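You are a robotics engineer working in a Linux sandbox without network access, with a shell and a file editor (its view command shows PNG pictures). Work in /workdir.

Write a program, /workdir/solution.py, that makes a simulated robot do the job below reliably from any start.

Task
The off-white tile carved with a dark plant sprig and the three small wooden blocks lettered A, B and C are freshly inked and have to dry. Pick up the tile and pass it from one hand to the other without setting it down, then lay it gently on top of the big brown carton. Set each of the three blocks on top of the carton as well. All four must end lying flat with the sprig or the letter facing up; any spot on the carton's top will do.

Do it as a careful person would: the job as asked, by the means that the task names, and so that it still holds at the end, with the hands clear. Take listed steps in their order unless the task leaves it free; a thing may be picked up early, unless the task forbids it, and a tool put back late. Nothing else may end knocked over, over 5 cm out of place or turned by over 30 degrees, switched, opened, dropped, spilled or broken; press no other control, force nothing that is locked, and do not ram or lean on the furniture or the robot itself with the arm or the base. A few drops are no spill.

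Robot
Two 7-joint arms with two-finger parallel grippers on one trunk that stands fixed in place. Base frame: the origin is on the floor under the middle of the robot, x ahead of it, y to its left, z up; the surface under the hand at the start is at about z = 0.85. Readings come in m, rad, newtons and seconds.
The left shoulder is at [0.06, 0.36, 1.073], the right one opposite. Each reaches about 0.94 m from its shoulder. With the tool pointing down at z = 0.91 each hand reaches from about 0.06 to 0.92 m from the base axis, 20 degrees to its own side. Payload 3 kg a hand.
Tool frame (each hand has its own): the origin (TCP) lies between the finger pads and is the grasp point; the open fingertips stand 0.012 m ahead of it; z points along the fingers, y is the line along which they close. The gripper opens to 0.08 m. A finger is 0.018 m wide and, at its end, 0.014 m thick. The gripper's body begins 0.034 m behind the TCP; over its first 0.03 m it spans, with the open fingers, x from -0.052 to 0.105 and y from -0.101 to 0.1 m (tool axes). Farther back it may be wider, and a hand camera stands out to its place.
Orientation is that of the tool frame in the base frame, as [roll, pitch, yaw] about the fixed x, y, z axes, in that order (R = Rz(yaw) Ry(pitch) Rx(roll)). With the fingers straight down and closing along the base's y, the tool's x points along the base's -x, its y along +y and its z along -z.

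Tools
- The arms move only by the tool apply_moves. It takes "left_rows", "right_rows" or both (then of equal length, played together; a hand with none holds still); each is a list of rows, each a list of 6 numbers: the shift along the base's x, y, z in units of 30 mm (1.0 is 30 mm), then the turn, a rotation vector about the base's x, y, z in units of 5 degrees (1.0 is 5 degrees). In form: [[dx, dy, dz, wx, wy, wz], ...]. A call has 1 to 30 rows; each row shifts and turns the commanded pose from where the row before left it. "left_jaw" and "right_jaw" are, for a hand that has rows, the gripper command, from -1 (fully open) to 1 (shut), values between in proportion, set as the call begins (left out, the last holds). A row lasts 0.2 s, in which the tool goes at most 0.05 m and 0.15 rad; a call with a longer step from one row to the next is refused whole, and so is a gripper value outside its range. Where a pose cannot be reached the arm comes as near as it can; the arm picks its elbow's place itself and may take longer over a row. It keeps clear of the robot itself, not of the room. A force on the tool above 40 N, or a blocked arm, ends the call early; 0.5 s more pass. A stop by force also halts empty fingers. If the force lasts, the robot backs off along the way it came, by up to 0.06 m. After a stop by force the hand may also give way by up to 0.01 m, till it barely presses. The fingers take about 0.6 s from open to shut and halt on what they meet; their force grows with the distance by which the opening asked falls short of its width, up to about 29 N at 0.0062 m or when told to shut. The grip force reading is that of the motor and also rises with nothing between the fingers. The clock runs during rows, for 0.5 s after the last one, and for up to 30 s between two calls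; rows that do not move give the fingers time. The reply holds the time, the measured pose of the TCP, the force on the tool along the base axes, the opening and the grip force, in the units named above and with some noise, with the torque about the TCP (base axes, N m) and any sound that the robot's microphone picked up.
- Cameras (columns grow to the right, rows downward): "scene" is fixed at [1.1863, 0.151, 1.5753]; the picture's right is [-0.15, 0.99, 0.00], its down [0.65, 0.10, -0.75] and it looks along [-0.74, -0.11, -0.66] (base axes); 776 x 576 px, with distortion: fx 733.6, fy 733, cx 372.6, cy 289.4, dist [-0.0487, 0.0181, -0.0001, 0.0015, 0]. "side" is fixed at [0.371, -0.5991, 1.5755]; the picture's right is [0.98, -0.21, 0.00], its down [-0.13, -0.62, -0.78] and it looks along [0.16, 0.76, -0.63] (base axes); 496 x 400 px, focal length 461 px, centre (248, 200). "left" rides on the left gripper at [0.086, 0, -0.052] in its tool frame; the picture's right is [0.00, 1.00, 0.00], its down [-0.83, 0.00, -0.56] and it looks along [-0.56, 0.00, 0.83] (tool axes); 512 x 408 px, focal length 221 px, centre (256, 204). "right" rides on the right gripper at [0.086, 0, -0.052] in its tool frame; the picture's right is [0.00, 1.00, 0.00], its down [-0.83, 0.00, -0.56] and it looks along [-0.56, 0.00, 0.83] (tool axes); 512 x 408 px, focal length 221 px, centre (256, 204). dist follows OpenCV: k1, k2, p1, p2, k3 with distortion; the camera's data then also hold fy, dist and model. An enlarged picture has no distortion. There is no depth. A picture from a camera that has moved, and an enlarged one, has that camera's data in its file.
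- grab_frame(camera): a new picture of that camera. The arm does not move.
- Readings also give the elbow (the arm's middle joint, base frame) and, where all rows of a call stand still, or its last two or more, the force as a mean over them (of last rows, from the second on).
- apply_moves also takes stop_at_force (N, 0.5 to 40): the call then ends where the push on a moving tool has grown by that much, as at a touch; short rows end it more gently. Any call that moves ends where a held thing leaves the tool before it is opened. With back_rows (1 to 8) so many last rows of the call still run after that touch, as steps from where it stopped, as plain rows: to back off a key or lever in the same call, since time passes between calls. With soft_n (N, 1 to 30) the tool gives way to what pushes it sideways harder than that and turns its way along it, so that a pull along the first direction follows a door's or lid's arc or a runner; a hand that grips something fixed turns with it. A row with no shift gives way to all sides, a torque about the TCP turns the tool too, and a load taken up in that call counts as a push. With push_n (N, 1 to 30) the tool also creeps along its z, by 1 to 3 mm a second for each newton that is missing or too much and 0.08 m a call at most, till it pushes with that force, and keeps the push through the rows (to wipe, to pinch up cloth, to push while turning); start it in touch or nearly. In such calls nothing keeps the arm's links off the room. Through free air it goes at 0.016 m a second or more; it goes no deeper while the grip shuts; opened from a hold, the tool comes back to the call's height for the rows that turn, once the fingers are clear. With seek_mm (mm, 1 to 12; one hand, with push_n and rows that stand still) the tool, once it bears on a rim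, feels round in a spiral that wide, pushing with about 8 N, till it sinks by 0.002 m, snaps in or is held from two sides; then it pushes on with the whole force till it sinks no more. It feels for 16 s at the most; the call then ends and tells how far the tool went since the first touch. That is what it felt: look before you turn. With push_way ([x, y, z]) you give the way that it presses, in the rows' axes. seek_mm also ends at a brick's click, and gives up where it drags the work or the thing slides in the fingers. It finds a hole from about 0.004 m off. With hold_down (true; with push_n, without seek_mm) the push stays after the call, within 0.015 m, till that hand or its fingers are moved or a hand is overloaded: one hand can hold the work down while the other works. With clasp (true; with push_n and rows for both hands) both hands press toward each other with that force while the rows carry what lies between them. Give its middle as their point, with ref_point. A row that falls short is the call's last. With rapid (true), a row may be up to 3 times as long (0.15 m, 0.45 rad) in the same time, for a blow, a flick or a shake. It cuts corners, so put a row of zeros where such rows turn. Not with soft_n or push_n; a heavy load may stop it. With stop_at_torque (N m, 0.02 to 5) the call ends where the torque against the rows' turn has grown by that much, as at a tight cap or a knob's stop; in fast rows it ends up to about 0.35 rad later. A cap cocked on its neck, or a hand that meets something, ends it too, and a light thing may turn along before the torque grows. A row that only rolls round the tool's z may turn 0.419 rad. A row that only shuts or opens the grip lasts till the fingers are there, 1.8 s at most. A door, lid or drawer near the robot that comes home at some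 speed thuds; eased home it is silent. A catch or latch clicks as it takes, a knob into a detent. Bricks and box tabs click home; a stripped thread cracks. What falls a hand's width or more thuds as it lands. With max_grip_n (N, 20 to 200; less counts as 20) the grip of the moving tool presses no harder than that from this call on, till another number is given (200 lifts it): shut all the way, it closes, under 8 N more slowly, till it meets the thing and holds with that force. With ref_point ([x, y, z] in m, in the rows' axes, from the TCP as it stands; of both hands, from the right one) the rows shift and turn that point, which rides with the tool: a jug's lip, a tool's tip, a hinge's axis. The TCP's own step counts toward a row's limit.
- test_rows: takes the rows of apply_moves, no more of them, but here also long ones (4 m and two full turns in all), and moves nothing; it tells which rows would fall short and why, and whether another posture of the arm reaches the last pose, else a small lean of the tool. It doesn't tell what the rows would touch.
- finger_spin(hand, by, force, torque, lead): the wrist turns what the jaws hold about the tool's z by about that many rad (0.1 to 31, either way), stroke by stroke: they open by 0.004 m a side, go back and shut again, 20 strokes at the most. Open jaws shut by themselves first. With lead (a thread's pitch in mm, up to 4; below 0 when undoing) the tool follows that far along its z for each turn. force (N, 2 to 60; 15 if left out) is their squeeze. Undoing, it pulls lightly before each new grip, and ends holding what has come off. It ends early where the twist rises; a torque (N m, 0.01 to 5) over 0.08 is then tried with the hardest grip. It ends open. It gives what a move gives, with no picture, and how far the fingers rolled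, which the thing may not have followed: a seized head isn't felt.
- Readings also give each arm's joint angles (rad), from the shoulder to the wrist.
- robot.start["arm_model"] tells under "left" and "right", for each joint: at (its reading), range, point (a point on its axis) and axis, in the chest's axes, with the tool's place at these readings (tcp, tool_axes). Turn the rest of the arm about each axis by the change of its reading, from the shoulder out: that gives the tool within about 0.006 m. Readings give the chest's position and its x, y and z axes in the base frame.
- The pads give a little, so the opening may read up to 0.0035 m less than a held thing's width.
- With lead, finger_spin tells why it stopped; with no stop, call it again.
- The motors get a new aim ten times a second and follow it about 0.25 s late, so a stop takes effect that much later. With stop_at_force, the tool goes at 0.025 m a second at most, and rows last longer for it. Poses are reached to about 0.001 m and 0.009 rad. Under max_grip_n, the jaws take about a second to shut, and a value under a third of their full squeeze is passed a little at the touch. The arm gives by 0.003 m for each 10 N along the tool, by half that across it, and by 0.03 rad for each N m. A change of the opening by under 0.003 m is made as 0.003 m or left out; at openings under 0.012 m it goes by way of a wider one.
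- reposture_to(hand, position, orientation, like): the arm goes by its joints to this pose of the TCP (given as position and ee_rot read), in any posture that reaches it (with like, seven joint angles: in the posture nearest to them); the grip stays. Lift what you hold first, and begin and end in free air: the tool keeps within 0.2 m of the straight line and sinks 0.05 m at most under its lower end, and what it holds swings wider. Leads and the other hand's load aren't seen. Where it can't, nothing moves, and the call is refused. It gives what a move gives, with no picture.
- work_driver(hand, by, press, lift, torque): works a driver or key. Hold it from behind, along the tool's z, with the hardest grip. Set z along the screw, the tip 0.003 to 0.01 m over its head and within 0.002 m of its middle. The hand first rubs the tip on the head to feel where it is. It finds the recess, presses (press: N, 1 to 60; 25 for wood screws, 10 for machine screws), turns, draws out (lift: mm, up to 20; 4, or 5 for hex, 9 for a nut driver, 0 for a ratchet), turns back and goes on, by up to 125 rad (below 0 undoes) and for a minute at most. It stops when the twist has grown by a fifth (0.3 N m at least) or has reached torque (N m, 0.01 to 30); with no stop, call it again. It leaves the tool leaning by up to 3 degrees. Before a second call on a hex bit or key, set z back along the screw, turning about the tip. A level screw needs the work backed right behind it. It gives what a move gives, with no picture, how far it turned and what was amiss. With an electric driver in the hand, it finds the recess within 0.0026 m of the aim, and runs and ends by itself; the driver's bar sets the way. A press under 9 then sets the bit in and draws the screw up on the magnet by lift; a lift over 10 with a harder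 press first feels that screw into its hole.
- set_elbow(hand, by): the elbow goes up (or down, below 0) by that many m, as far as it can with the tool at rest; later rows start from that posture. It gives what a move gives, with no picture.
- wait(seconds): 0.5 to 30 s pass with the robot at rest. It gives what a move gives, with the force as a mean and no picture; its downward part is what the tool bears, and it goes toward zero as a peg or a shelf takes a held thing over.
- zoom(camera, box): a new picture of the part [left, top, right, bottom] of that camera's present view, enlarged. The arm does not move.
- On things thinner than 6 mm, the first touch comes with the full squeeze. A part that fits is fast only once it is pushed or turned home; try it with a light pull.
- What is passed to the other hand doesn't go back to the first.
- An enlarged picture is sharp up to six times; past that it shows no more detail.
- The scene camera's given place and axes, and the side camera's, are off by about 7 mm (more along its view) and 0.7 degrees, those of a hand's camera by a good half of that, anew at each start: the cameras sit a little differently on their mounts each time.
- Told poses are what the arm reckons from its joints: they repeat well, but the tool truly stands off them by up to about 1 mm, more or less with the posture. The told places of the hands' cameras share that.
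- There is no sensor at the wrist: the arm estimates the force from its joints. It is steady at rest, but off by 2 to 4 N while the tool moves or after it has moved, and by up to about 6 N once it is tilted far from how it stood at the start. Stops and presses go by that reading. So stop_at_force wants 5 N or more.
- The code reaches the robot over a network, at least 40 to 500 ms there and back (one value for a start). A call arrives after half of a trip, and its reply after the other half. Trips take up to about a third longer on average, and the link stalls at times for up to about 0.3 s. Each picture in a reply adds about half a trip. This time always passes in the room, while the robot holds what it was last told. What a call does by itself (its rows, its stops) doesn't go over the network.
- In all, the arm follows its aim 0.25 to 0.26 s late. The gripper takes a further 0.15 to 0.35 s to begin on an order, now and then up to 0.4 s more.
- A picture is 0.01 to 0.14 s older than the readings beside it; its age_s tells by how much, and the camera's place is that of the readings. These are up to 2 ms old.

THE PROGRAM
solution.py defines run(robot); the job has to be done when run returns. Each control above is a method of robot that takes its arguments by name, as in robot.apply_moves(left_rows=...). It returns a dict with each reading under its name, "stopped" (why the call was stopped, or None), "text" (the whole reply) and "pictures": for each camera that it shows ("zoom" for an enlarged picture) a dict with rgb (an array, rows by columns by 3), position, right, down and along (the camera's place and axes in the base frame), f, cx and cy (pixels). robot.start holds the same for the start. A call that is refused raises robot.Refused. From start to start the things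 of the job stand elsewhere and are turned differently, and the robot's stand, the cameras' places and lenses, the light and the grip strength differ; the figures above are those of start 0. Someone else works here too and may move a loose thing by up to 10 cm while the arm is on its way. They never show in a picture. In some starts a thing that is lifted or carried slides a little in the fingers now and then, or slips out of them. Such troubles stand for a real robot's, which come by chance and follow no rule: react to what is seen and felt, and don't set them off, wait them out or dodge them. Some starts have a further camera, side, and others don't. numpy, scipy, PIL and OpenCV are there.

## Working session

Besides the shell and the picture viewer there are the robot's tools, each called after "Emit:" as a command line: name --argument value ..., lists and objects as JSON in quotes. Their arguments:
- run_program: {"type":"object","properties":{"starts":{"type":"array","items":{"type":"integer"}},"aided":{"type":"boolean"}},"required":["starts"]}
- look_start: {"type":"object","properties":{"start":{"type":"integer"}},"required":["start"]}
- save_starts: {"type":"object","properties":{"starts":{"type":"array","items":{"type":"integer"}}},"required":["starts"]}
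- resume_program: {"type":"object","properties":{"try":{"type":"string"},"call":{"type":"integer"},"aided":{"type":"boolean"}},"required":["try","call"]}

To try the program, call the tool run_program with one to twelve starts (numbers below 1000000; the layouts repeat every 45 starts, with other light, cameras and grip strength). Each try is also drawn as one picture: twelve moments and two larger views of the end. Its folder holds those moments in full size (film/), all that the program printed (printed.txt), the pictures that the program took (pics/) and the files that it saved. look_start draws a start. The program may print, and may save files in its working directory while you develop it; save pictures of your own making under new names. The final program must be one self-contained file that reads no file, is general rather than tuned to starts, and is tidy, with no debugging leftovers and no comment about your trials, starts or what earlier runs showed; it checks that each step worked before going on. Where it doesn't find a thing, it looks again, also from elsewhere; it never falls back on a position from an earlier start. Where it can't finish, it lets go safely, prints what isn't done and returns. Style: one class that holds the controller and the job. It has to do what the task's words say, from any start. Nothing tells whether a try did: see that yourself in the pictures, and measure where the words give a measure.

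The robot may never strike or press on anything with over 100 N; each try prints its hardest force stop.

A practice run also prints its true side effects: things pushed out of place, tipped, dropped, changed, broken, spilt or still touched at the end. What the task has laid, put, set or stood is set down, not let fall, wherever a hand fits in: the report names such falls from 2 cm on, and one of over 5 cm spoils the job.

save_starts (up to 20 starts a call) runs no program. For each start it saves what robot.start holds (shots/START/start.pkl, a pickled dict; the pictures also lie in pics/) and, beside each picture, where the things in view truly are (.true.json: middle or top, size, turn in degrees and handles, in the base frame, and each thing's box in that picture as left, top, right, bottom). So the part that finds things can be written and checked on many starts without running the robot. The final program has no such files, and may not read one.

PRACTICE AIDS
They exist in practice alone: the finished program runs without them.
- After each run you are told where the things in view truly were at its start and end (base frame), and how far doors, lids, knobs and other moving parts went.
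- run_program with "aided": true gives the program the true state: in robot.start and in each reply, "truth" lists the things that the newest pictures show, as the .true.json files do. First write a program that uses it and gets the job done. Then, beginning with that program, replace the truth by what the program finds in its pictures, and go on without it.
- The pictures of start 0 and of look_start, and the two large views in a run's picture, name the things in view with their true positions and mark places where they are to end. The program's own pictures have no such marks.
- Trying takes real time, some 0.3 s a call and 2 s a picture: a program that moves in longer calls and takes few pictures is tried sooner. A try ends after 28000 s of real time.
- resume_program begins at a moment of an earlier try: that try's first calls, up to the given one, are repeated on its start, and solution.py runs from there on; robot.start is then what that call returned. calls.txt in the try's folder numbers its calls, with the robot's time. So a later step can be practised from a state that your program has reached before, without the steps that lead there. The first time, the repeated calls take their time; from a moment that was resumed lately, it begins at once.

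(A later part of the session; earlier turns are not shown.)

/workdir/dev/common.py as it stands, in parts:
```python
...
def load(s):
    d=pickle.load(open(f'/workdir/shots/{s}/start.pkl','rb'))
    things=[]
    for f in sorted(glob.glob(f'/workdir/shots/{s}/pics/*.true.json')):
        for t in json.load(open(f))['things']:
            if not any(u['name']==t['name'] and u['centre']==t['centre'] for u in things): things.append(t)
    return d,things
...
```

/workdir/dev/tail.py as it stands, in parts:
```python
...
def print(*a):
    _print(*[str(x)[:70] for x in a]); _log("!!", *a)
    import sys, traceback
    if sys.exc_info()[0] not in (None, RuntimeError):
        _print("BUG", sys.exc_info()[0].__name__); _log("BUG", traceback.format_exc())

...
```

Emit:
run_program --starts '[45003,90049,135095,180141,225187,270233,315279,360325,405371,450417,495463,540509]'

```text
start 45003: the program ran to its end; ended at 251 s after 109 calls; force stops 0; side effects: none; picture: runs/038_start45003/film.png
truly, at the start (base frame, m): lino block middle [0.364, 0.251, 0.856], turned 65.0 degrees; stock carton middle [0.818, -0.172, 0.95], turned 82.0 degrees; type block middle [0.643, 0.283, 0.862], turned 91.0 degrees; type block middle [0.564, 0.109, 0.862], turned 121.0 degrees; type block middle [0.502, 0.038, 0.862], turned -63.0 degrees; etching paper middle [0.61, -0.16, 0.85], its own corners [[0.535, -0.255, 0.85], [0.685, -0.255, 0.85], [0.685, -0.065, 0.85], [0.535, -0.065, 0.85]], 100% lying open
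truly, at the end (base frame, m): lino block middle [0.754, -0.123, 1.056], turned 171.0 degrees; stock carton middle [0.817, -0.172, 0.95], turned 82.0 degrees; type block middle [0.859, -0.134, 1.062], turned 91.0 degrees; type block middle [0.801, -0.232, 1.062], turned 90.0 degrees; type block middle [0.725, -0.236, 1.062], turned -91.0 degrees
truly, parts that move: paper table etching paper drawer slides from 0 (shut) to 381 (open) mm: 0 at the start, 0 to 0 on the way, 0 at the end; paper table blotters drawer slides from 0 (shut) to 381 (open) mm: 0 at the start, 0 to 0 on the way, 0 at the end; easel ledge slides from 0 (shut) to 400 (open) mm: -0 at the start, -0 to -0 on the way, -0 at the end; paper table white mounts drawer slides from 0 (shut) to 381 (open) mm: 0 at the start, 0 to 0 on the way, 0 at the end; paper table cream mounts drawer slides from 0 (shut) to 381 (open) mm: 0 at the start, 0 to 0 on the way, 0 at the end
All four lie on the carton.

start 90049: the program ran to its end; ended at 307 s after 142 calls; force stops 0; side effects: none; picture: runs/038_start90049/film.png
truly, at the start (base frame, m): lino block middle [0.377, 0.031, 0.856], turned -56.0 degrees; stock carton middle [0.844, -0.183, 0.95], turned -177.0 degrees; type block middle [0.623, 0.161, 0.862], turned 176.0 degrees; type block middle [0.561, 0.228, 0.862], turned 136.0 degrees; type block middle [0.529, 0.004, 0.862], turned 152.0 degrees
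truly, at the end (base frame, m): lino block middle [0.789, -0.13, 1.056], turned -1.0 degrees; stock carton middle [0.844, -0.183, 0.95], turned -177.0 degrees; type block middle [0.861, -0.252, 1.062], turned 120.0 degrees; type block middle [0.883, -0.13, 1.062], turned 0.0 degrees; type block middle [0.786, -0.255, 1.062], turned -179.0 degrees
truly, parts that move: paper table etching paper drawer slides from 0 (shut) to 381 (open) mm: 0 at the start, 0 to 0 on the way, 0 at the end; paper table blotters drawer slides from 0 (shut) to 381 (open) mm: 0 at the start, 0 to 0 on the way, 0 at the end; paper table white mounts drawer slides from 0 (shut) to 381 (open) mm: 0 at the start, 0 to 0 on the way, 0 at the end; paper table cream mounts drawer slides from 0 (shut) to 381 (open) mm: 0 at the start, 0 to 0 on the way, 0 at the end; easel ledge slides from 0 (shut) to 400 (open) mm: -0 at the start, -0 to -0 on the way, -0 at the end
Trouble: it found no way there; nothing moved
All four lie on the carton.

start 135095: the program ran to its end; ended at 419 s after 185 calls; force stops 0; side effects: none; picture: runs/038_start135095/film.png
truly, at the start (base frame, m): lino block middle [0.439, 0.074, 0.856], turned 36.0 degrees; stock carton middle [0.725, -0.146, 0.95], turned 90.0 degrees; type block middle [0.623, 0.331, 0.862], turned 102.0 degrees; type block middle [0.428, 0.25, 0.862], turned -99.0 degrees; type block middle [0.573, 0.222, 0.862], turned -26.0 degrees; etching paper middle [0.61, -0.11, 0.85], its own corners [[0.535, -0.205, 0.85], [0.685, -0.205, 0.85], [0.685, -0.015, 0.85], [0.535, -0.015, 0.85]], 100% lying open; edition book middle [0.4, -0.13, 0.859], turned 0.0 degrees; etching paper middle [0.42, -0.11, 0.85],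 its own corners [[0.345, -0.205, 0.85], [0.495, -0.205, 0.85], [0.495, -0.015, 0.85], [0.345, -0.015, 0.85]], 100% lying open
truly, at the end (base frame, m): lino block middle [0.742, -0.184, 1.056], turned 45.0 degrees; stock carton middle [0.725, -0.146, 0.95], turned 90.0 degrees; type block middle [0.614, -0.149, 1.062], turned -179.0 degrees; type block middle [0.747, -0.058, 1.062], turned 90.0 degrees; type block middle [0.658, -0.086, 1.062], turned -90.0 degrees
truly, parts that move: paper table etching paper drawer slides from 0 (shut) to 381 (open) mm: 0 at the start, 0 to 0 on the way, 0 at the end; paper table blotters drawer slides from 0 (shut) to 381 (open) mm: 0 at the start, 0 to 0 on the way, 0 at the end; paper table white mounts drawer slides from 0 (shut) to 381 (open) mm: 0 at the start, 0 to 0 on the way, 0 at the end; paper table cream mounts drawer slides from 0 (shut) to 381 (open) mm: 0 at the start, 0 to 0 on the way, 0 at the end; easel ledge slides from 0 (shut) to 400 (open) mm: -0 at the start, -0 to -0 on the way, -0 at the end
Trouble: B slipped out of the left hand
Trouble: A slipped out of the left hand
A doesn't lie with its print up
All four lie on the carton.

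start 180141: the program ran to its end; ended at 237 s after 111 calls; force stops 0; side effects: none; picture: runs/038_start180141/film.png
truly, at the start (base frame, m): lino block middle [0.344, 0.032, 0.856], turned 20.0 degrees; stock carton middle [0.703, -0.141, 0.95], turned 1.0 degrees; type block middle [0.594, 0.242, 0.862], turned 20.0 degrees; type block middle [0.514, 0.112, 0.862], turned -19.0 degrees; type block middle [0.468, 0.194, 0.862], turned -103.0 degrees; etching paper middle [0.61, -0.16, 0.85], its own corners [[0.535, -0.255, 0.85], [0.685, -0.255, 0.85], [0.685, -0.065, 0.85], [0.535, -0.065, 0.85]], 100% lying open; etching paper middle [0.42, -0.16, 0.85], its own corners [[0.345, -0.255, 0.85], [0.495, -0.255, 0.85], [0.495, -0.065, 0.85], [0.345, -0.065, 0.85]], 100% lying open; edition book middle [0.4, -0.18, 0.859], turned 0.0 degrees
truly, at the end (base frame, m): lino block middle [0.671, -0.102, 1.056], turned 30.0 degrees; stock carton middle [0.703, -0.142, 0.95], turned 1.0 degrees; type block middle [0.63, -0.225, 1.062], turned 121.0 degrees; type block middle [0.612, -0.165, 1.062], turned 0.0 degrees; type block middle [0.763, -0.032, 1.062], turned 90.0 degrees
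truly, parts that move: paper table etching paper drawer slides from 0 (shut) to 381 (open) mm: 0 at the start, 0 to 0 on the way, 0 at the end; paper table blotters drawer slides from 0 (shut) to 381 (open) mm: 0 at the start, 0 to 0 on the way, 0 at the end; paper table white mounts drawer slides from 0 (shut) to 381 (open) mm: 0 at the start, 0 to 0 on the way, 0 at the end; paper table cream mounts drawer slides from 0 (shut) to 381 (open) mm: 0 at the start, 0 to 0 on the way, 0 at the end; easel ledge slides from 0 (shut) to 400 (open) mm: -0 at the start, -0 to -0 on the way, -0 at the end
All four lie on the carton.

start 225187: the program ran to its end; ended at 399 s after 178 calls; force stops 0; side effects: none; picture: runs/038_start225187/film.png
truly, at the start (base frame, m): lino block middle [0.415, 0.013, 0.856], turned -114.0 degrees; stock carton middle [0.816, -0.173, 0.95], turned -85.0 degrees; type block middle [0.535, 0.032, 0.862], turned 134.0 degrees; type block middle [0.712, 0.282, 0.862], turned -110.0 degrees; type block middle [0.386, 0.16, 0.862], turned 83.0 degrees; etching paper middle [0.61, -0.16, 0.85], its own corners [[0.535, -0.255, 0.85], [0.685, -0.255, 0.85], [0.685, -0.065, 0.85], [0.535, -0.065, 0.85]], 100% lying open; edition book middle [0.4, -0.18, 0.859], turned 0.0 degrees; etching paper middle [0.42, -0.16, 0.85], its own corners [[0.345, -0.255, 0.85], [0.495, -0.255, 0.85], [0.495, -0.065, 0.85], [0.345, -0.065, 0.85]], 100% lying open; press felt middle [0.792, 0.132, 0.851], its own corners [[0.666, 0.009, 0.851], [0.905, 0.005, 0.851], [0.912, 0.246, 0.851], [0.673, 0.251, 0.851]], 100% lying open
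truly, at the end (base frame, m): lino block middle [0.841, -0.146, 1.056], turned -25.0 degrees; stock carton middle [0.815, -0.173, 0.95], turned -85.0 degrees; type block middle [0.726, -0.271, 1.062], turned 90.0 degrees; type block middle [0.734, -0.137, 1.062], turned 180.0 degrees; type block middle [0.799, -0.249, 1.062], turned -29.0 degrees
truly, parts that move: paper table etching paper drawer slides from 0 (shut) to 381 (open) mm: 0 at the start, 0 to 0 on the way, 0 at the end; paper table blotters drawer slides from 0 (shut) to 381 (open) mm: 0 at the start, 0 to 0 on the way, 0 at the end; paper table white mounts drawer slides from 0 (shut) to 381 (open) mm: 0 at the start, 0 to 0 on the way, 0 at the end; paper table cream mounts drawer slides from 0 (shut) to 381 (open) mm: 0 at the start, 0 to 0 on the way, 0 at the end; easel ledge slides from 0 (shut) to 400 (open) mm: -0 at the start, -0 to -0 on the way, -0 at the end; swatch fan cerulean leaf turns from 0 (shut) to 120 (open) degrees: 0 at the start, 0 to 0 on the way, 0 at the end; swatch fan umber leaf turns from 0 (shut) to 120 (open) degrees: 0 at the start, 0 to 0 on the way, 0 at the end; swatch fan violet leaf turns from 0 (shut) to 120 (open) degrees: 0 at the start, 0 to 0 on the way, 0 at the end
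Trouble: tile isn't where it should be
tile doesn't lie with its print up
Trouble: no way to move B
Not on the carton as asked: tile

start 270233: the program ran to its end; ended at 1215 s after 474 calls; force stops 0; side effects: type c tipped; type c on the floor; picture: runs/038_start270233/film.png
truly, at the start (base frame, m): lino block middle [0.349, 0.048, 0.856], turned -25.0 degrees; stock carton middle [0.831, -0.167, 0.95], turned 79.0 degrees; type block middle [0.57, 0.075, 0.862], turned 79.0 degrees; type block middle [0.467, 0.126, 0.862], turned -31.0 degrees; type block middle [0.358, 0.253, 0.862], turned 149.0 degrees; edition book middle [0.4, -0.18, 0.859], turned 0.0 degrees; etching paper middle [0.61, -0.16, 0.85], its own corners [[0.535, -0.255, 0.85], [0.685, -0.255, 0.85], [0.685, -0.065, 0.85], [0.535, -0.065, 0.85]], 100% lying open; etching paper middle [0.42, -0.16, 0.85], its own corners [[0.345, -0.255, 0.85], [0.495, -0.255, 0.85], [0.495, -0.065, 0.85], [0.345, -0.065, 0.85]], 100% lying open
truly, at the end (base frame, m): lino block middle [0.759, -0.112, 1.056], turned -15.0 degrees; stock carton middle [0.83, -0.168, 0.95], turned 79.0 degrees; type block middle [0.807, -0.239, 1.062], turned 0.0 degrees; type block middle [0.733, -0.224, 1.062], turned -90.0 degrees; type block middle [0.568, 0.989, 0.012], turned 118.0 degrees
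truly, parts that move: paper table etching paper drawer slides from 0 (shut) to 381 (open) mm: 0 at the start, 0 to 0 on the way, 0 at the end; paper table blotters drawer slides from 0 (shut) to 381 (open) mm: 0 at the start, 0 to 0 on the way, 0 at the end; paper table white mounts drawer slides from 0 (shut) to 381 (open) mm: 0 at the start, 0 to 0 on the way, 0 at the end; paper table cream mounts drawer slides from 0 (shut) to 381 (open) mm: 0 at the start, 0 to 0 on the way, 0 at the end
Trouble: A slipped out of the right hand
Trouble: C slipped out of the right hand
C doesn't lie with its print up
Trouble: the right hand was stopped: stopped in row 8 (right hand): the force on the tool changed by as much as was asked; the commanded pose now lies on the row's line, as far along as the tool got
C doesn't lie with its print up
Trouble: the right hand was stopped: stopped in row 8 (right hand): the force on the tool changed by as much as was asked; the commanded pose now lies on the row's line, as far along as the tool got
C doesn't lie with its print up
Trouble: the right hand didn't get hold of C
C doesn't lie with its print up
Trouble: the right hand was stopped: stopped in row 3 (right hand): the force on the tool changed by as much as was asked; the commanded pose now lies on the row's line, as far along as the tool got
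C doesn't lie with its print up
Trouble: the right hand didn't get hold of C
C doesn't lie with its print up
Trouble: the right hand didn't get hold of C
C doesn't lie with its print up
Trouble: the right hand was stopped: stopped in row 8 (right hand): the force on the tool changed by as much as was asked; the commanded pose now lies on the row's line, as far along as the tool got
C doesn't lie with its print up
Trouble: the right hand didn't get hold of C
C doesn't lie with its print up
Trouble: the right hand didn't get hold of C
C doesn't lie with its print up
Trouble: the right hand didn't get hold of C
C doesn't lie with its print up
Trouble: the right hand didn't get hold of C
C doesn't lie with its print up
Trouble: the right hand didn't get hold of C
C doesn't lie with its print up
Trouble: the right hand didn't get hold of C
C doesn't lie with its print up
Trouble: the right hand didn't get hold of C
Not on the carton as asked: C

start 315279: the program ran to its end; ended at 284 s after 127 calls; force stops 0; side effects: none; picture: runs/038_start315279/film.png
truly, at the start (base frame, m): lino block middle [0.348, 0.046, 0.856], turned 132.0 degrees; stock carton middle [0.766, -0.151, 0.95], turned -175.0 degrees; type block middle [0.404, 0.198, 0.862], turned 113.0 degrees; type block middle [0.623, 0.103, 0.862], turned 21.0 degrees; type block middle [0.622, 0.281, 0.862], turned 175.0 degrees; painting middle [0.62, 0.68, 1.015], turned 180.0 degrees; edition book middle [0.4, -0.18, 0.859], turned 0.0 degrees; etching paper middle [0.42, -0.16, 0.85], its own corners [[0.345, -0.255, 0.85], [0.495, -0.255, 0.85], [0.495, -0.065, 0.85], [0.345, -0.065, 0.85]], 100% lying open
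truly, at the end (base frame, m): lino block middle [0.703, -0.095, 1.056], turned -177.0 degrees; stock carton middle [0.765, -0.151, 0.95], turned -175.0 degrees; type block middle [0.804, -0.083, 1.062], turned -30.0 degrees; type block middle [0.711, -0.223, 1.062], turned 0.0 degrees; type block middle [0.817, -0.214, 1.062], turned 151.0 degrees
truly, parts that move: paper table etching paper drawer slides from 0 (shut) to 381 (open) mm: 0 at the start, 0 to 0 on the way, 0 at the end; paper table blotters drawer slides from 0 (shut) to 381 (open) mm: 0 at the start, 0 to 0 on the way, 0 at the end; paper table white mounts drawer slides from 0 (shut) to 381 (open) mm: 0 at the start, 0 to 0 on the way, 0 at the end; paper table cream mounts drawer slides from 0 (shut) to 381 (open) mm: 0 at the start, 0 to 0 on the way, 0 at the end; easel ledge slides from 0 (shut) to 400 (open) mm: -0 at the start, -0 to -0 on the way, -0 at the end
Trouble: the left hand was stopped: stopped in row 5 (left hand): the force on the tool changed by as much as was asked; the commanded pose now lies on the row's line, as far along as the tool got
All four lie on the carton.

start 360325: the program ran to its end; ended at 352 s after 150 calls; force stops 0; side effects: none; picture: runs/038_start360325/film.png
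truly, at the start (base frame, m): lino block middle [0.373, 0.067, 0.856], turned 85.0 degrees; stock carton middle [0.778, -0.164, 0.95], turned -71.0 degrees; type block middle [0.528, 0.111, 0.862], turned -8.0 degrees; type block middle [0.494, 0.018, 0.862], turned 86.0 degrees; type block middle [0.368, 0.218, 0.862], turned -162.0 degrees; edition book middle [0.4, -0.18, 0.859], turned 0.0 degrees; etching paper middle [0.42, -0.16, 0.85], its own corners [[0.345, -0.255, 0.85], [0.495, -0.255, 0.85], [0.495, -0.065, 0.85], [0.345, -0.065, 0.85]], 100% lying open; etching paper middle [0.61, -0.16, 0.85], its own corners [[0.535, -0.255, 0.85], [0.685, -0.255, 0.85], [0.685, -0.065, 0.85], [0.535, -0.065, 0.85]], 100% lying open
truly, at the end (base frame, m): lino block middle [0.686, -0.14, 1.056], turned -163.0 degrees; stock carton middle [0.777, -0.164, 0.95], turned -71.0 degrees; type block middle [0.735, -0.242, 1.062], turned -60.0 degrees; type block middle [0.84, -0.191, 1.062], turned 150.0 degrees; type block middle [0.79, -0.096, 1.062], turned -30.0 degrees
truly, parts that move: paper table etching paper drawer slides from 0 (shut) to 381 (open) mm: 0 at the start, 0 to 0 on the way, 0 at the end; paper table blotters drawer slides from 0 (shut) to 381 (open) mm: 0 at the start, 0 to 0 on the way, 0 at the end; paper table white mounts drawer slides from 0 (shut) to 381 (open) mm: 0 at the start, 0 to 0 on the way, 0 at the end; paper table cream mounts drawer slides from 0 (shut) to 381 (open) mm: 0 at the start, 0 to 0 on the way, 0 at the end; easel ledge slides from 0 (shut) to 400 (open) mm: -0 at the start, -0 to -0 on the way, -0 at the end
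Trouble: B slipped out of the right hand
Trouble: B slipped out of the right hand
All four lie on the carton.

start 405371: the program ran to its end; ended at 340 s after 149 calls; force stops 0; side effects: none; picture: runs/038_start405371/film.png
truly, at the start (base frame, m): lino block middle [0.408, 0.091, 0.856], turned 124.0 degrees; stock carton middle [0.769, -0.163, 0.95], turned -72.0 degrees; type block middle [0.594, 0.112, 0.862], turned -59.0 degrees; type block middle [0.563, 0.039, 0.862], turned -154.0 degrees; type block middle [0.355, 0.268, 0.862], turned 20.0 degrees; edition book middle [0.4, -0.18, 0.859], turned 0.0 degrees; etching paper middle [0.61, -0.16, 0.85], its own corners [[0.535, -0.255, 0.85], [0.685, -0.255, 0.85], [0.685, -0.065, 0.85], [0.535, -0.065, 0.85]], 100% lying open; etching paper middle [0.42, -0.16, 0.85], its own corners [[0.345, -0.255, 0.85], [0.495, -0.255, 0.85], [0.495, -0.065, 0.85], [0.345, -0.065, 0.85]], 100% lying open
truly, at the end (base frame, m): lino block middle [0.679, -0.146, 1.056], turned -163.0 degrees; stock carton middle [0.769, -0.163, 0.95], turned -72.0 degrees; type block middle [0.685, -0.272, 1.062], turned -150.0 degrees; type block middle [0.764, -0.23, 1.062], turned 120.0 degrees; type block middle [0.77, -0.102, 1.062], turned -179.0 degrees
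truly, parts that move: paper table etching paper drawer slides from 0 (shut) to 381 (open) mm: 0 at the start, 0 to 0 on the way, 0 at the end; paper table blotters drawer slides from 0 (shut) to 381 (open) mm: 0 at the start, 0 to 0 on the way, 0 at the end; paper table white mounts drawer slides from 0 (shut) to 381 (open) mm: 0 at the start, 0 to 0 on the way, 0 at the end; paper table cream mounts drawer slides from 0 (shut) to 381 (open) mm: 0 at the start, 0 to 0 on the way, 0 at the end
Trouble: B slipped out of the right hand
Trouble: A slipped out of the right hand
All four lie on the carton.

start 450417: the program ran to its end; ended at 271 s after 131 calls; force stops 0; side effects: none; picture: runs/038_start450417/film.png
truly, at the start (base frame, m): lino block middle [0.435, 0.083, 0.856], turned -16.0 degrees; stock carton middle [0.815, -0.165, 0.95], turned -1.0 degrees; type block middle [0.556, 0.079, 0.862], turned 97.0 degrees; type block middle [0.594, 0.001, 0.862], turned 60.0 degrees; type block middle [0.472, 0.256, 0.862], turned 36.0 degrees; edition book middle [0.45, -0.18, 0.859], turned 0.0 degrees; etching paper middle [0.47, -0.16, 0.85], its own corners [[0.395, -0.255, 0.85], [0.545, -0.255, 0.85], [0.545, -0.065, 0.85], [0.395, -0.065, 0.85]], 100% lying open; etching paper middle [0.66, -0.16, 0.85], its own corners [[0.585, -0.255, 0.85], [0.735, -0.255, 0.85], [0.735, -0.065, 0.85], [0.585, -0.065, 0.85]], 100% lying open
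truly, at the end (base frame, m): lino block middle [0.761, -0.106, 1.056], turned -2.0 degrees; stock carton middle [0.815, -0.165, 0.95], turned -1.0 degrees; type block middle [0.768, -0.233, 1.062], turned 60.0 degrees; type block middle [0.859, -0.249, 1.062], turned 90.0 degrees; type block middle [0.846, -0.16, 1.062], turned 1.0 degrees
truly, parts that move: paper table etching paper drawer slides from 0 (shut) to 381 (open) mm: 0 at the start, 0 to 0 on the way, 0 at the end; paper table blotters drawer slides from 0 (shut) to 381 (open) mm: 0 at the start, 0 to 0 on the way, 0 at the end; paper table white mounts drawer slides from 0 (shut) to 381 (open) mm: 0 at the start, 0 to 0 on the way, 0 at the end; paper table cream mounts drawer slides from 0 (shut) to 381 (open) mm: 0 at the start, 0 to 0 on the way, 0 at the end; easel ledge slides from 0 (shut) to 400 (open) mm: -0 at the start, -0 to -0 on the way, -0 at the end
Trouble: C slipped out of the right hand
All four lie on the carton.

start 495463: the program ran to its end; ended at 257 s after 115 calls; force stops 0; side effects: none; picture: runs/038_start495463/film.png
truly, at the start (base frame, m): lino block middle [0.371, 0.185, 0.856], turned 17.0 degrees; stock carton middle [0.728, -0.171, 0.95], turned 159.0 degrees; type block middle [0.449, 0.061, 0.862], turned -137.0 degrees; type block middle [0.611, 0.125, 0.862], turned 176.0 degrees; type block middle [0.475, 0.213, 0.862], turned 99.0 degrees; edition book middle [0.4, -0.18, 0.859], turned 0.0 degrees; etching paper middle [0.42, -0.16, 0.85], its own corners [[0.345, -0.255, 0.85], [0.495, -0.255, 0.85], [0.495, -0.065, 0.85], [0.345, -0.065, 0.85]], 100% lying open; painting middle [0.62, 0.68, 1.015], turned 180.0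 degrees; etching paper middle [0.61, -0.16, 0.85], its own corners [[0.535, -0.255, 0.85], [0.685, -0.255, 0.85], [0.685, -0.065, 0.85], [0.535, -0.065, 0.85]], 100% lying open; press felt middle [0.792, 0.132, 0.851], its own corners [[0.666, 0.009, 0.851], [0.905, 0.005, 0.851], [0.912, 0.246, 0.851], [0.673, 0.251, 0.851]], 100% lying open
truly, at the end (base frame, m): lino block middle [0.732, -0.123, 1.056], turned 23.0 degrees; stock carton middle [0.728, -0.171, 0.95], turned 159.0 degrees; type block middle [0.658, -0.218, 1.062], turned -180.0 degrees; type block middle [0.743, -0.251, 1.062], turned 150.0 degrees; type block middle [0.64, -0.149, 1.062], turned 150.0 degrees
truly, parts that move: paper table etching paper drawer slides from 0 (shut) to 381 (open) mm: 0 at the start, 0 to 0 on the way, 0 at the end; paper table blotters drawer slides from 0 (shut) to 381 (open) mm: 0 at the start, 0 to 0 on the way, 0 at the end; paper table white mounts drawer slides from 0 (shut) to 381 (open) mm: 0 at the start, 0 to 0 on the way, 0 at the end
All four lie on the carton.

start 540509: the program ran to its end; ended at 576 s after 235 calls; force stops 0; side effects: none; picture: runs/038_start540509/film.png
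truly, at the start (base frame, m): lino block middle [0.386, 0.05, 0.856], turned -90.0 degrees; stock carton middle [0.796, -0.148, 0.95], turned 105.0 degrees; type block middle [0.59, 0.276, 0.862], turned -148.0 degrees; type block middle [0.517, 0.082, 0.862], turned 108.0 degrees; type block middle [0.487, 0.26, 0.862], turned -166.0 degrees; edition book middle [0.4, -0.18, 0.859], turned 0.0 degrees; etching paper middle [0.42, -0.16, 0.85], its own corners [[0.345, -0.255, 0.85], [0.495, -0.255, 0.85], [0.495, -0.065, 0.85], [0.345, -0.065, 0.85]], 100% lying open; etching paper middle [0.61, -0.16, 0.85], its own corners [[0.535, -0.255, 0.85], [0.685, -0.255, 0.85], [0.685, -0.065, 0.85], [0.535, -0.065, 0.85]], 100% lying open
truly, at the end (base frame, m): lino block middle [0.711, -0.128, 1.056], turned 13.0 degrees; stock carton middle [0.796, -0.148, 0.95], turned 105.0 degrees; type block middle [0.832, -0.188, 1.062], turned 90.0 degrees; type block middle [0.737, -0.236, 1.062], turned 90.0 degrees; type block middle [0.805, -0.084, 1.062], turned -29.0 degrees
truly, parts that move: paper table etching paper drawer slides from 0 (shut) to 381 (open) mm: 0 at the start, 0 to 0 on the way, 0 at the end; paper table blotters drawer slides from 0 (shut) to 381 (open) mm: 0 at the start, 0 to 0 on the way, 0 at the end; paper table white mounts drawer slides from 0 (shut) to 381 (open) mm: 0 at the start, 0 to 0 on the way, 0 at the end; easel ledge slides from 0 (shut) to 400 (open) mm: -0 at the start, -0 to -0 on the way, -0 at the end
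Trouble: A slipped out of the right hand
Trouble: A slipped out of the right hand
Trouble: A slipped out of the right hand
Trouble: A slipped out of the right hand
Trouble: A slipped out of the right hand
Trouble: A slipped out of the right hand
All four lie on the carton.
```

View /workdir/runs/038_start225187/film.png

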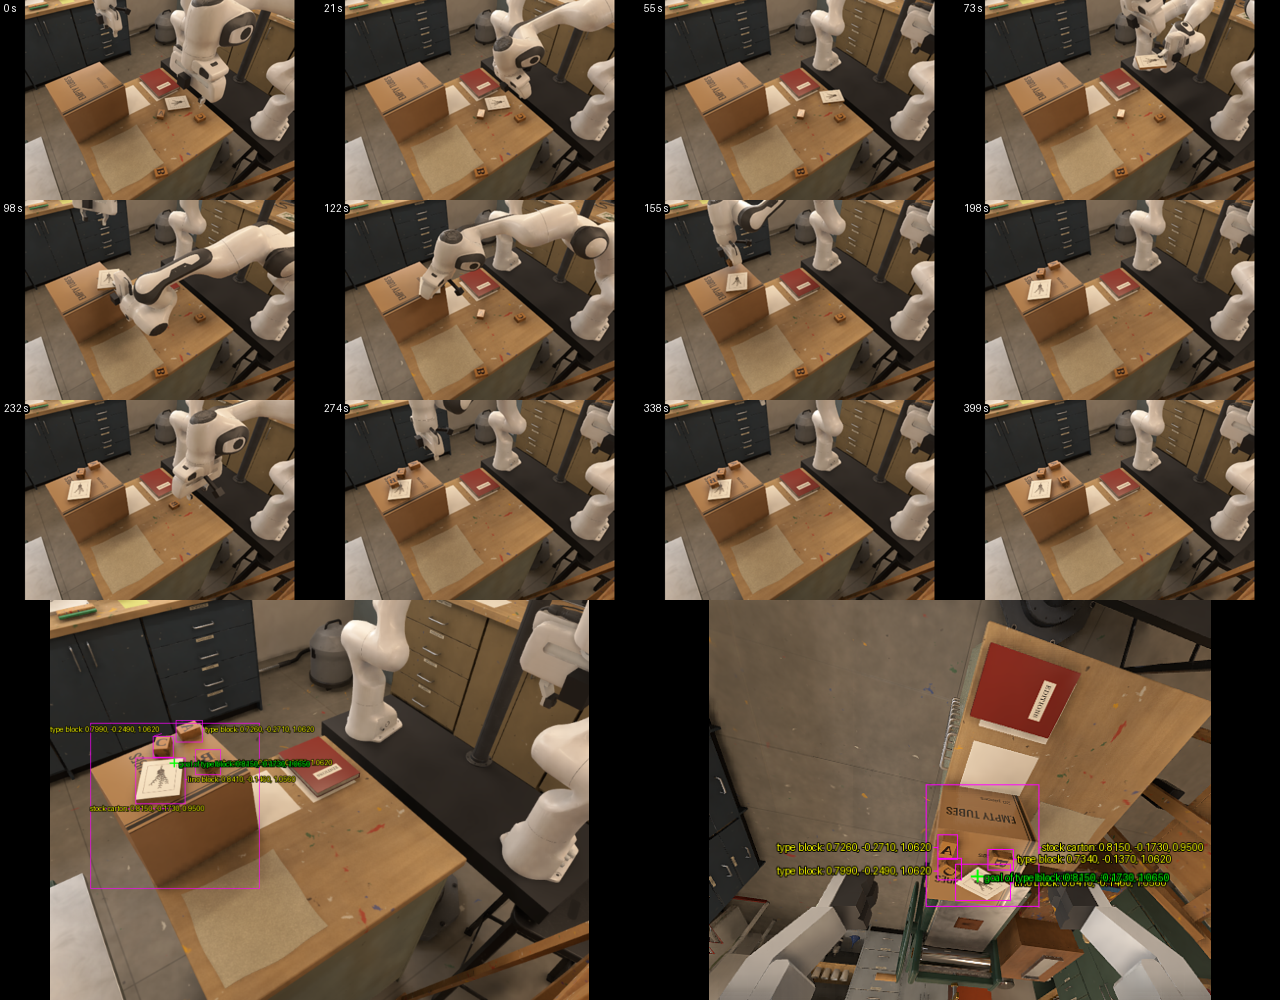

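View /workdir/runs/038_start270233/film.png

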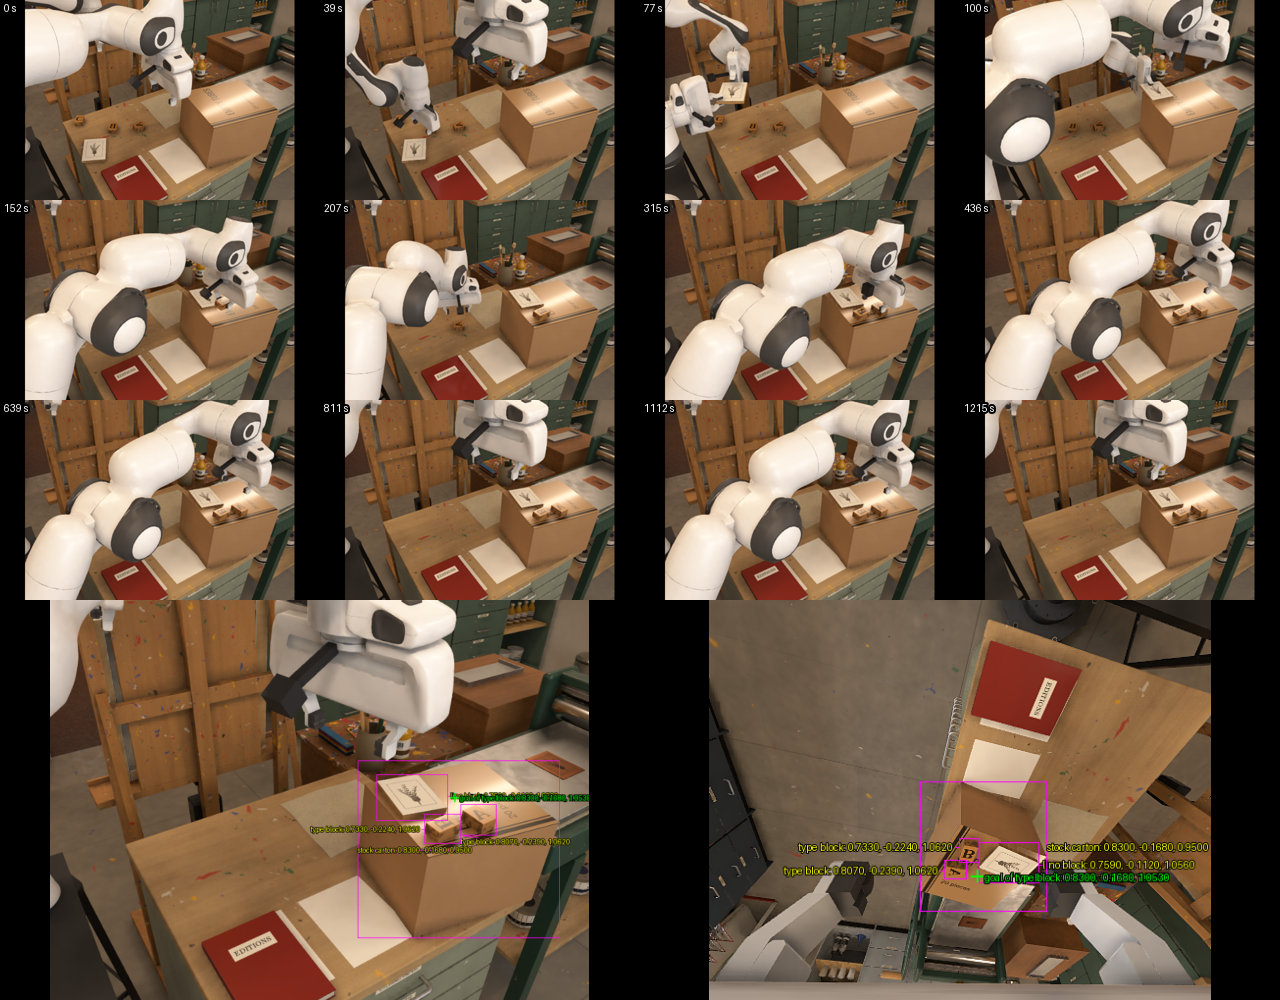

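```bash
cd /workdir/dev; cat tail.py; echo ------; cat rv.py; echo -----; cat rep.sh; ls
```

```text
# ---- DEBUG TAIL
_print = print
def _log(*a):
    with open('debug.txt', 'a') as f:
        _print(*a, file=f)
def _wrap(name):
    inner = getattr(Job, name)
    def outer(self, *a, **k):
        _log(f"[{self.readings['time']:.0f}] {name} {[x for x in a if isinstance(x, (str, float))]}")
        return inner(self, *a, **k)
    setattr(Job, name, outer)
for _n in "survey push_tile pick_tile hand_over lay_tile push_tile_in move_block set_block inspect locate examine push swing".split():
    _wrap(_n)
def _fmt(p):
    return f"({p[0,3]:.4f},{p[1,3]:.4f},{p[2,3]:.4f},{heading(p):.1f})"
_cmd = Job.command
def _command(self, hand, rows, opening=None, **o):
    try:
        return _cmd(self, hand, rows, opening, **o)
    finally:
        r = self.readings
        if "approached as far" in r["text"]:
            _log("    SHORT", hand, r["text"].split("approached as far")[1][:110].replace("\n", " "))
        if r["stopped"] or o or (opening is not None and len(rows) == 1):
            _log(f"    {hand} {o} open={opening} -> w={self.opening(hand):.4f} at {np.round(r[hand+'_position'],4)} F={np.round(r[hand+'_ft_force'],1)} stop={(r['stopped'] or '')[:70]}")
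Job.command = _command
_notice = Job.notice
def _n2(self, view, names):
    old = {n: self.things[n].pose for n in names}
    seen = _notice(self, view, names)
    _log("    notice " + "; ".join(f"{n} " + (f"{_fmt(self.things[n].pose)} d={1000*span(old[n], self.things[n].pose, 0.06):.0f} L={fit_print(view, n, self.things[n], True)[1]:.2f}" if n in seen else "unseen") for n in names))
    return seen
Job.notice = _n2
_trace = Job.trace
def _t2(self, views, old):
    r = _trace(self, views, old)
    fit = outline_fits(views, upright(r or old).pose[None], upright(old).size, self.things["carton"], 0)[0]
    _log(f"    trace@{self.robot.n} {'None' if r is None else round(1000 * span(r.pose, old.pose, 0.06))} fit={fit:.2f}")
    return r
Job.trace = _t2
_survey = Job.survey
def _s2(self):
    _survey(self)
    _log("    " + "; ".join(f"{n} {_fmt(b.pose)}" for n, b in self.things.items()))
Job.survey = _s2
_shove = Job.shove
def _sh2(self, hand, goal):
    _shove(self, hand, goal)
    _log(f"    shove rest={1000*span(self.aims[hand], goal):.0f}")
Job.shove = _sh2
_cc = Job.check_carton
def _c2(self, *views, **k):
    _cc(self, *views, **k)
    _log(f"    box@{self.robot.n} " + _fmt(self.things["carton"].pose))
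Job.check_carton = _c2
def print(*a):
    _print(*[str(x)[:70] for x in a]); _log("!!", *a)
    import sys, traceback
    if sys.exc_info()[0] not in (None, RuntimeError):
        _print("BUG", sys.exc_info()[0].__name__); _log("BUG", traceback.format_exc())

import pickle as _pickle
_snap = Job.snap
_truth = {}
class _Spy:
    def __init__(self, robot): self._r = robot; self.start = robot.start; self.Refused = robot.Refused; self.n = 0
    def __getattr__(self, k):
        f = getattr(self._r, k)
        def g(**a):
            r = f(**a); self.n += 1
            keep = {x: r[x] for x in r if x.endswith(("angles", "position", "ee_rot", "width")) or x in ("time", "stopped")}
            with open("moves.pkl", "ab") as out:
                _pickle.dump((self.n, k, a, keep, r["text"] if k != "grab_frame" else ""), out)
            if k == "grab_frame":
                for t in r.get("truth") or []:
                    if t["name"] in ("lino block", "type block") and (t.get("tilt") or 0) > 3:
                        _log("    TRUE tilted", t["name"], t["centre"], t["yaw"], t.get("tilt"))
            if k == "apply_moves" and "left the" in (r["stopped"] or ""):
                h = "left" if "left_rows" in a else "right"
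                _log("    SLIP", self.n, h, np.round(r[h + "_position"], 3), np.round(r[h + "_ee_rot"], 2), r["stopped"][:20], "of", len(a[h + "_rows"]), np.round(a[h + "_rows"][min(int(r["stopped"].split()[3]), len(a[h + "_rows"])) - 1], 2))
            return r
        return g
_step = Job.step
def _step2(self):
    _pickle.dump({k: v for k, v in self.__dict__.items() if k not in ("robot", "readings", "faults")} | {"things": {k: tuple(v) for k, v in self.things.items()}, "trunk": [tuple(b) for b in self.trunk], "keep_out": tuple(self.keep_out), "sheets": [tuple(b) for b in self.sheets]}, open(f"state_{self.robot.n}.pkl", "wb"))
    _log(f"  (call {self.robot.n})")
    return _step(self)
Job.step = _step2
def run(robot):
    Job(_Spy(robot)).work()
_po = Job.push_options
def _po2(self, *a):
    r = _po(self, *a)
    p = cheapest(r)
    _log(f"    style {p.hand} {PUSH_STYLES[p.plan.choice % len(PUSH_STYLES)]} {p.cost:.1f}")
    return r
Job.push_options = _po2
------
import pickle,glob,json,cv2,numpy as np,types
import job
from job import *
np.set_printoptions(precision=3,suppress=True,linewidth=200)
def moves(run):
    f=open(f'/workdir/runs/{run}/moves.pkl','rb'); out=[]
    while True:
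        try: out.append(pickle.load(f))
        except EOFError: return out
def state(run,n):
    s=pickle.load(open(f'/workdir/runs/{run}/state_{n}.pkl','rb'))
    s['things']={k:Box(*v) for k,v in s['things'].items()}; s['trunk']=[Box(*b) for b in s['trunk']]; s['keep_out']=Box(*s['keep_out']); s['sheets']=[Box(*b) for b in s['sheets']]
    return s
def jobat(run,n):
    J=Job.__new__(Job); J.balked=set(); J.__dict__.update(state(run,n))
    J.readings=[m for m in moves(run) if m[0]<=n and 'left_position' in m[3]][-1][3]
    return J
def views(run):
    ms=moves(run); pics=[p for p in sorted(glob.glob(f'/workdir/runs/{run}/pics/*.png')) if '/000_' not in p]
    n0=min(int(p.split('_')[-1][:-4]) for p in glob.glob(f'/workdir/runs/{run}/state_*.pkl'))
    J=jobat(run,n0); out={}; pics=iter(pics)
    for n,k,a,keep,_ in ms:
        if 'left_position' in keep: J.readings=keep
        if k=='grab_frame':
            p=next(pics); h=a['camera']; assert h in p
            pic=json.load(open(p[:-3]+'json')); pic['rgb']=cv2.imread(p)[...,::-1].copy(); pic['position']=np.array(pic['position'])
            J.robot=types.SimpleNamespace(grab_frame=lambda camera:{'pictures':{camera:pic}}); J.loads={}
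            out[n]=J.snap(h)
    return out
def crops(rows,name='o.png',reach=0.05,side=200):
    ims=[]
    for row in rows:
        r=[]
        for v,pt,label,*boxes in row:
            c=pixels(v,np.array([pt]))[0]; h=reach*v.focal/norm(pt-place(v.pose)); k=side/2/h
            M=np.array([[k,0,side/2-k*c[0]],[0,k,side/2-k*c[1]]])
            im=cv2.warpAffine(np.nan_to_num(v.rgb),M,(side,side),flags=cv2.INTER_CUBIC).clip(0,255).astype(np.uint8)[...,::-1].copy()
            for b in boxes:
                for q in pixels(v,apply(b.pose,np.array(choices(*[[-.5,.5]]*3)).T*b.size)): cv2.circle(im,tuple(np.rint(M@[*q,1]).astype(int).tolist()),2,(0,255,0),-1)
            cv2.putText(im,str(label),(3,14),0,0.45,(0,255,255),1); r.append(im)
        ims.append(r)
    w=max(map(len,ims))
    cv2.imwrite(name,np.vstack([np.hstack(r+[np.zeros((side,side,3),np.uint8)]*(w-len(r))) for r in ims]))
-----
for d in /workdir/runs/$1_start*; do echo "== $(basename $d)"; grep "SHORT\|SLIP\|!!\|examine\|locate \['right\|TRUE" $d/debug.txt | grep -v "All four" | cut -c1-${2:-150} | uniq | head -${3:-14}; done
b.txt
c.txt
common.py
contact.pkl
core.py
d1.py
ed.py
ends.png
ends.py
exp.py
f1.txt
f2.txt
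f3.txt
f66.py
fuzz.py
job.py
job_v1.py
job_v10.py
job_v11.py
job_v2.py
job_v3.py
job_v4.py
job_v5.py
job_v6.py
job_v7.py
job_v8.py
job_v9.py
jobold.py
kin.py
lay.py
m0.png
m1.png
m2.png
m3.png
m_all.txt
mk.sh
mock.py
mount.pkl
mv.py
near.py
o.png
o2.png
plain.py
plain2.py
pushes.py
rep.sh
rv.py
sheet.py
slips.py
surveys.pkl
t1.py
t10.py
t11.py
t12.py
t13.py
t14.py
t2.py
t20.py
t21.py
t22.py
t23.py
t24.py
t25.py
t26.py
t27.py
t28.py
t29.py
t3.py
t30.pkl
t30.py
t31.py
t4.py
t40.py
t41.py
t42.py
t43.py
t44.py
t45.py
t46.py
t47.py
t48.pkl
t48.py
t49.py
t5.py
t50.py
t51.py
t52.py
t53.pkl
t53.py
t54.py
t55.py
t56.py
t6.py
t7.py
t8.py
t9.py
tail.py
tin.py
v1.py
v2.py
v3.py
vision.py
x1.py
x2.py
x3.py
```

```bash
cd /workdir/runs; for r in 038_start225187 038_start270233; do python - $r <<'E'
import glob,json,sys
r=sys.argv[1]
times=[l.split()[1] for l in open(r+'/calls.txt') if 'grab_frame' in l]
ps=[p for p in sorted(glob.glob(r+'/pics/*.json')) if '/000_' not in p]
print(r)
out=[]
for p,t in zip(ps,times):
    j=json.load(open(p))
    if 95<float(t)<420: out.append(f"{p.split('/')[-1][:-5]}@{float(t):.0f}{[round(v,2) for v in j['position']]}".replace(' ',''))
print(' '.join(out))
E
done
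```

```text
038_start225187
057_right@98[0.6,-0.3,1.31] 064_right@108[0.6,-0.3,1.31] 068_left@118[0.66,0.05,1.17] 072_left@122[0.66,0.04,1.09] 073_right@122[0.36,-0.34,1.42] 075_left@124[0.68,0.02,1.09] 076_right@124[0.36,-0.34,1.42] 080_left@129[0.7,-0.01,1.17] 084_right@139[0.47,-0.03,1.0] 096_right@161[0.64,-0.27,1.16] 099_right@167[0.37,0.08,1.0] 112_right@192[0.73,-0.21,1.17] 116_left@202[0.63,0.31,1.0] 130_left@227[0.53,0.02,0.96] 136_right@240[0.44,-0.05,1.02] 149_right@261[0.92,-0.19,1.19] 151_right@263[0.85,-0.19,1.27] 153_right@265[0.82,-0.17,1.41] 155_right@268[0.76,-0.15,1.31] 158_right@274[0.58,-0.15,1.24] 160_right@277[0.67,-0.31,1.23] 163_right@282[0.5,-0.24,1.42] 165_right@284[0.36,-0.34,1.42] 167_left@286[0.55,0.17,1.27] 170_left@288[0.4,0.21,1.3] 172_left@291[0.28,0.38,1.4] 175_right@320[0.69,-0.14,1.21] 177_right@326[0.84,-0.14,1.27] 179_right@330[0.77,-0.27,1.21] 183_right@338[0.5,-0.24,1.42] 185_right@340[0.36,-0.34,1.42] 187_left@343[0.55,0.17,1.27] 189_left@344[0.4,0.21,1.3] 191_left@347[0.28,0.38,1.4] 194_right@370[0.9,-0.19,1.25] 205_right@389[0.78,-0.14,1.2] 208_right@391[0.82,-0.18,1.41]
038_start270233
062_right@103[0.61,-0.29,1.31] 066_left@112[0.66,0.07,1.17] 070_left@117[0.67,0.06,1.09] 071_right@117[0.36,-0.34,1.42] 074_left@122[0.66,0.01,1.17] 083_right@138[0.42,0.05,1.0] 095_right@160[0.65,-0.22,1.17] 098_right@166[0.48,0.09,1.0] 108_right@183[0.5,-0.24,1.42] 110_right@185[0.36,-0.34,1.42] 113_left@187[0.55,0.17,1.27] 115_left@189[0.4,0.21,1.3] 117_left@192[0.28,0.38,1.4] 120_right@207[0.54,0.0,1.0] 131_right@229[0.72,-0.24,1.16] 134_right@235[0.32,0.19,1.02] 145_right@256[0.5,-0.24,1.42] 147_right@257[0.36,-0.34,1.42] 149_left@260[0.55,0.17,1.27] 152_left@262[0.4,0.21,1.3] 154_left@265[0.28,0.38,1.4] 157_right@298[0.67,-0.24,1.24] 159_right@302[0.77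,-0.38,1.21] 161_right@306[0.87,-0.24,1.24] 163_right@313[0.86,-0.23,1.2] 170_right@326[0.5,-0.24,1.42] 172_right@328[0.36,-0.34,1.42] 174_left@331[0.55,0.17,1.27] 177_left@333[0.4,0.21,1.3] 179_left@335[0.28,0.38,1.4] 182_right@367[0.67,-0.24,1.24] 185_right@372[0.77,-0.38,1.21] 187_right@377[0.86,-0.19,1.24] 189_right@384[0.86,-0.23,1.2] 198_right@398[0.5,-0.24,1.42] 200_right@400[0.36,-0.34,1.42] 202_left@403[0.55,0.17,1.27] 204_left@405[0.4,0.21,1.3] 206_left@408[0.28,0.38,1.4]
```

```bash
cd /workdir; cat > dev/pm.py <<'E'
import sys,cv2,numpy as np
run,cols=sys.argv[1],int(sys.argv[2]); import glob
ims=[]
for n in sys.argv[3:]:
    p=glob.glob(f'/workdir/runs/{run}/pics/{int(n):03d}_*.png')[0]; im=cv2.imread(p)
    im=cv2.resize(im,(1280//cols,1280//cols*408//512),interpolation=cv2.INTER_AREA); cv2.putText(im,n,(5,20),0,0.7,(0,255,255),2); ims.append(im)
while len(ims)%cols: ims.append(0*ims[0])
cv2.imwrite('/workdir/dev/o.png',np.vstack([np.hstack(ims[i:i+cols]) for i in range(0,len(ims),cols)]))
E
python dev/pm.py 038_start225187 3 80 96 112 149 151 155 175 194 205
```

```text
(no output)
```

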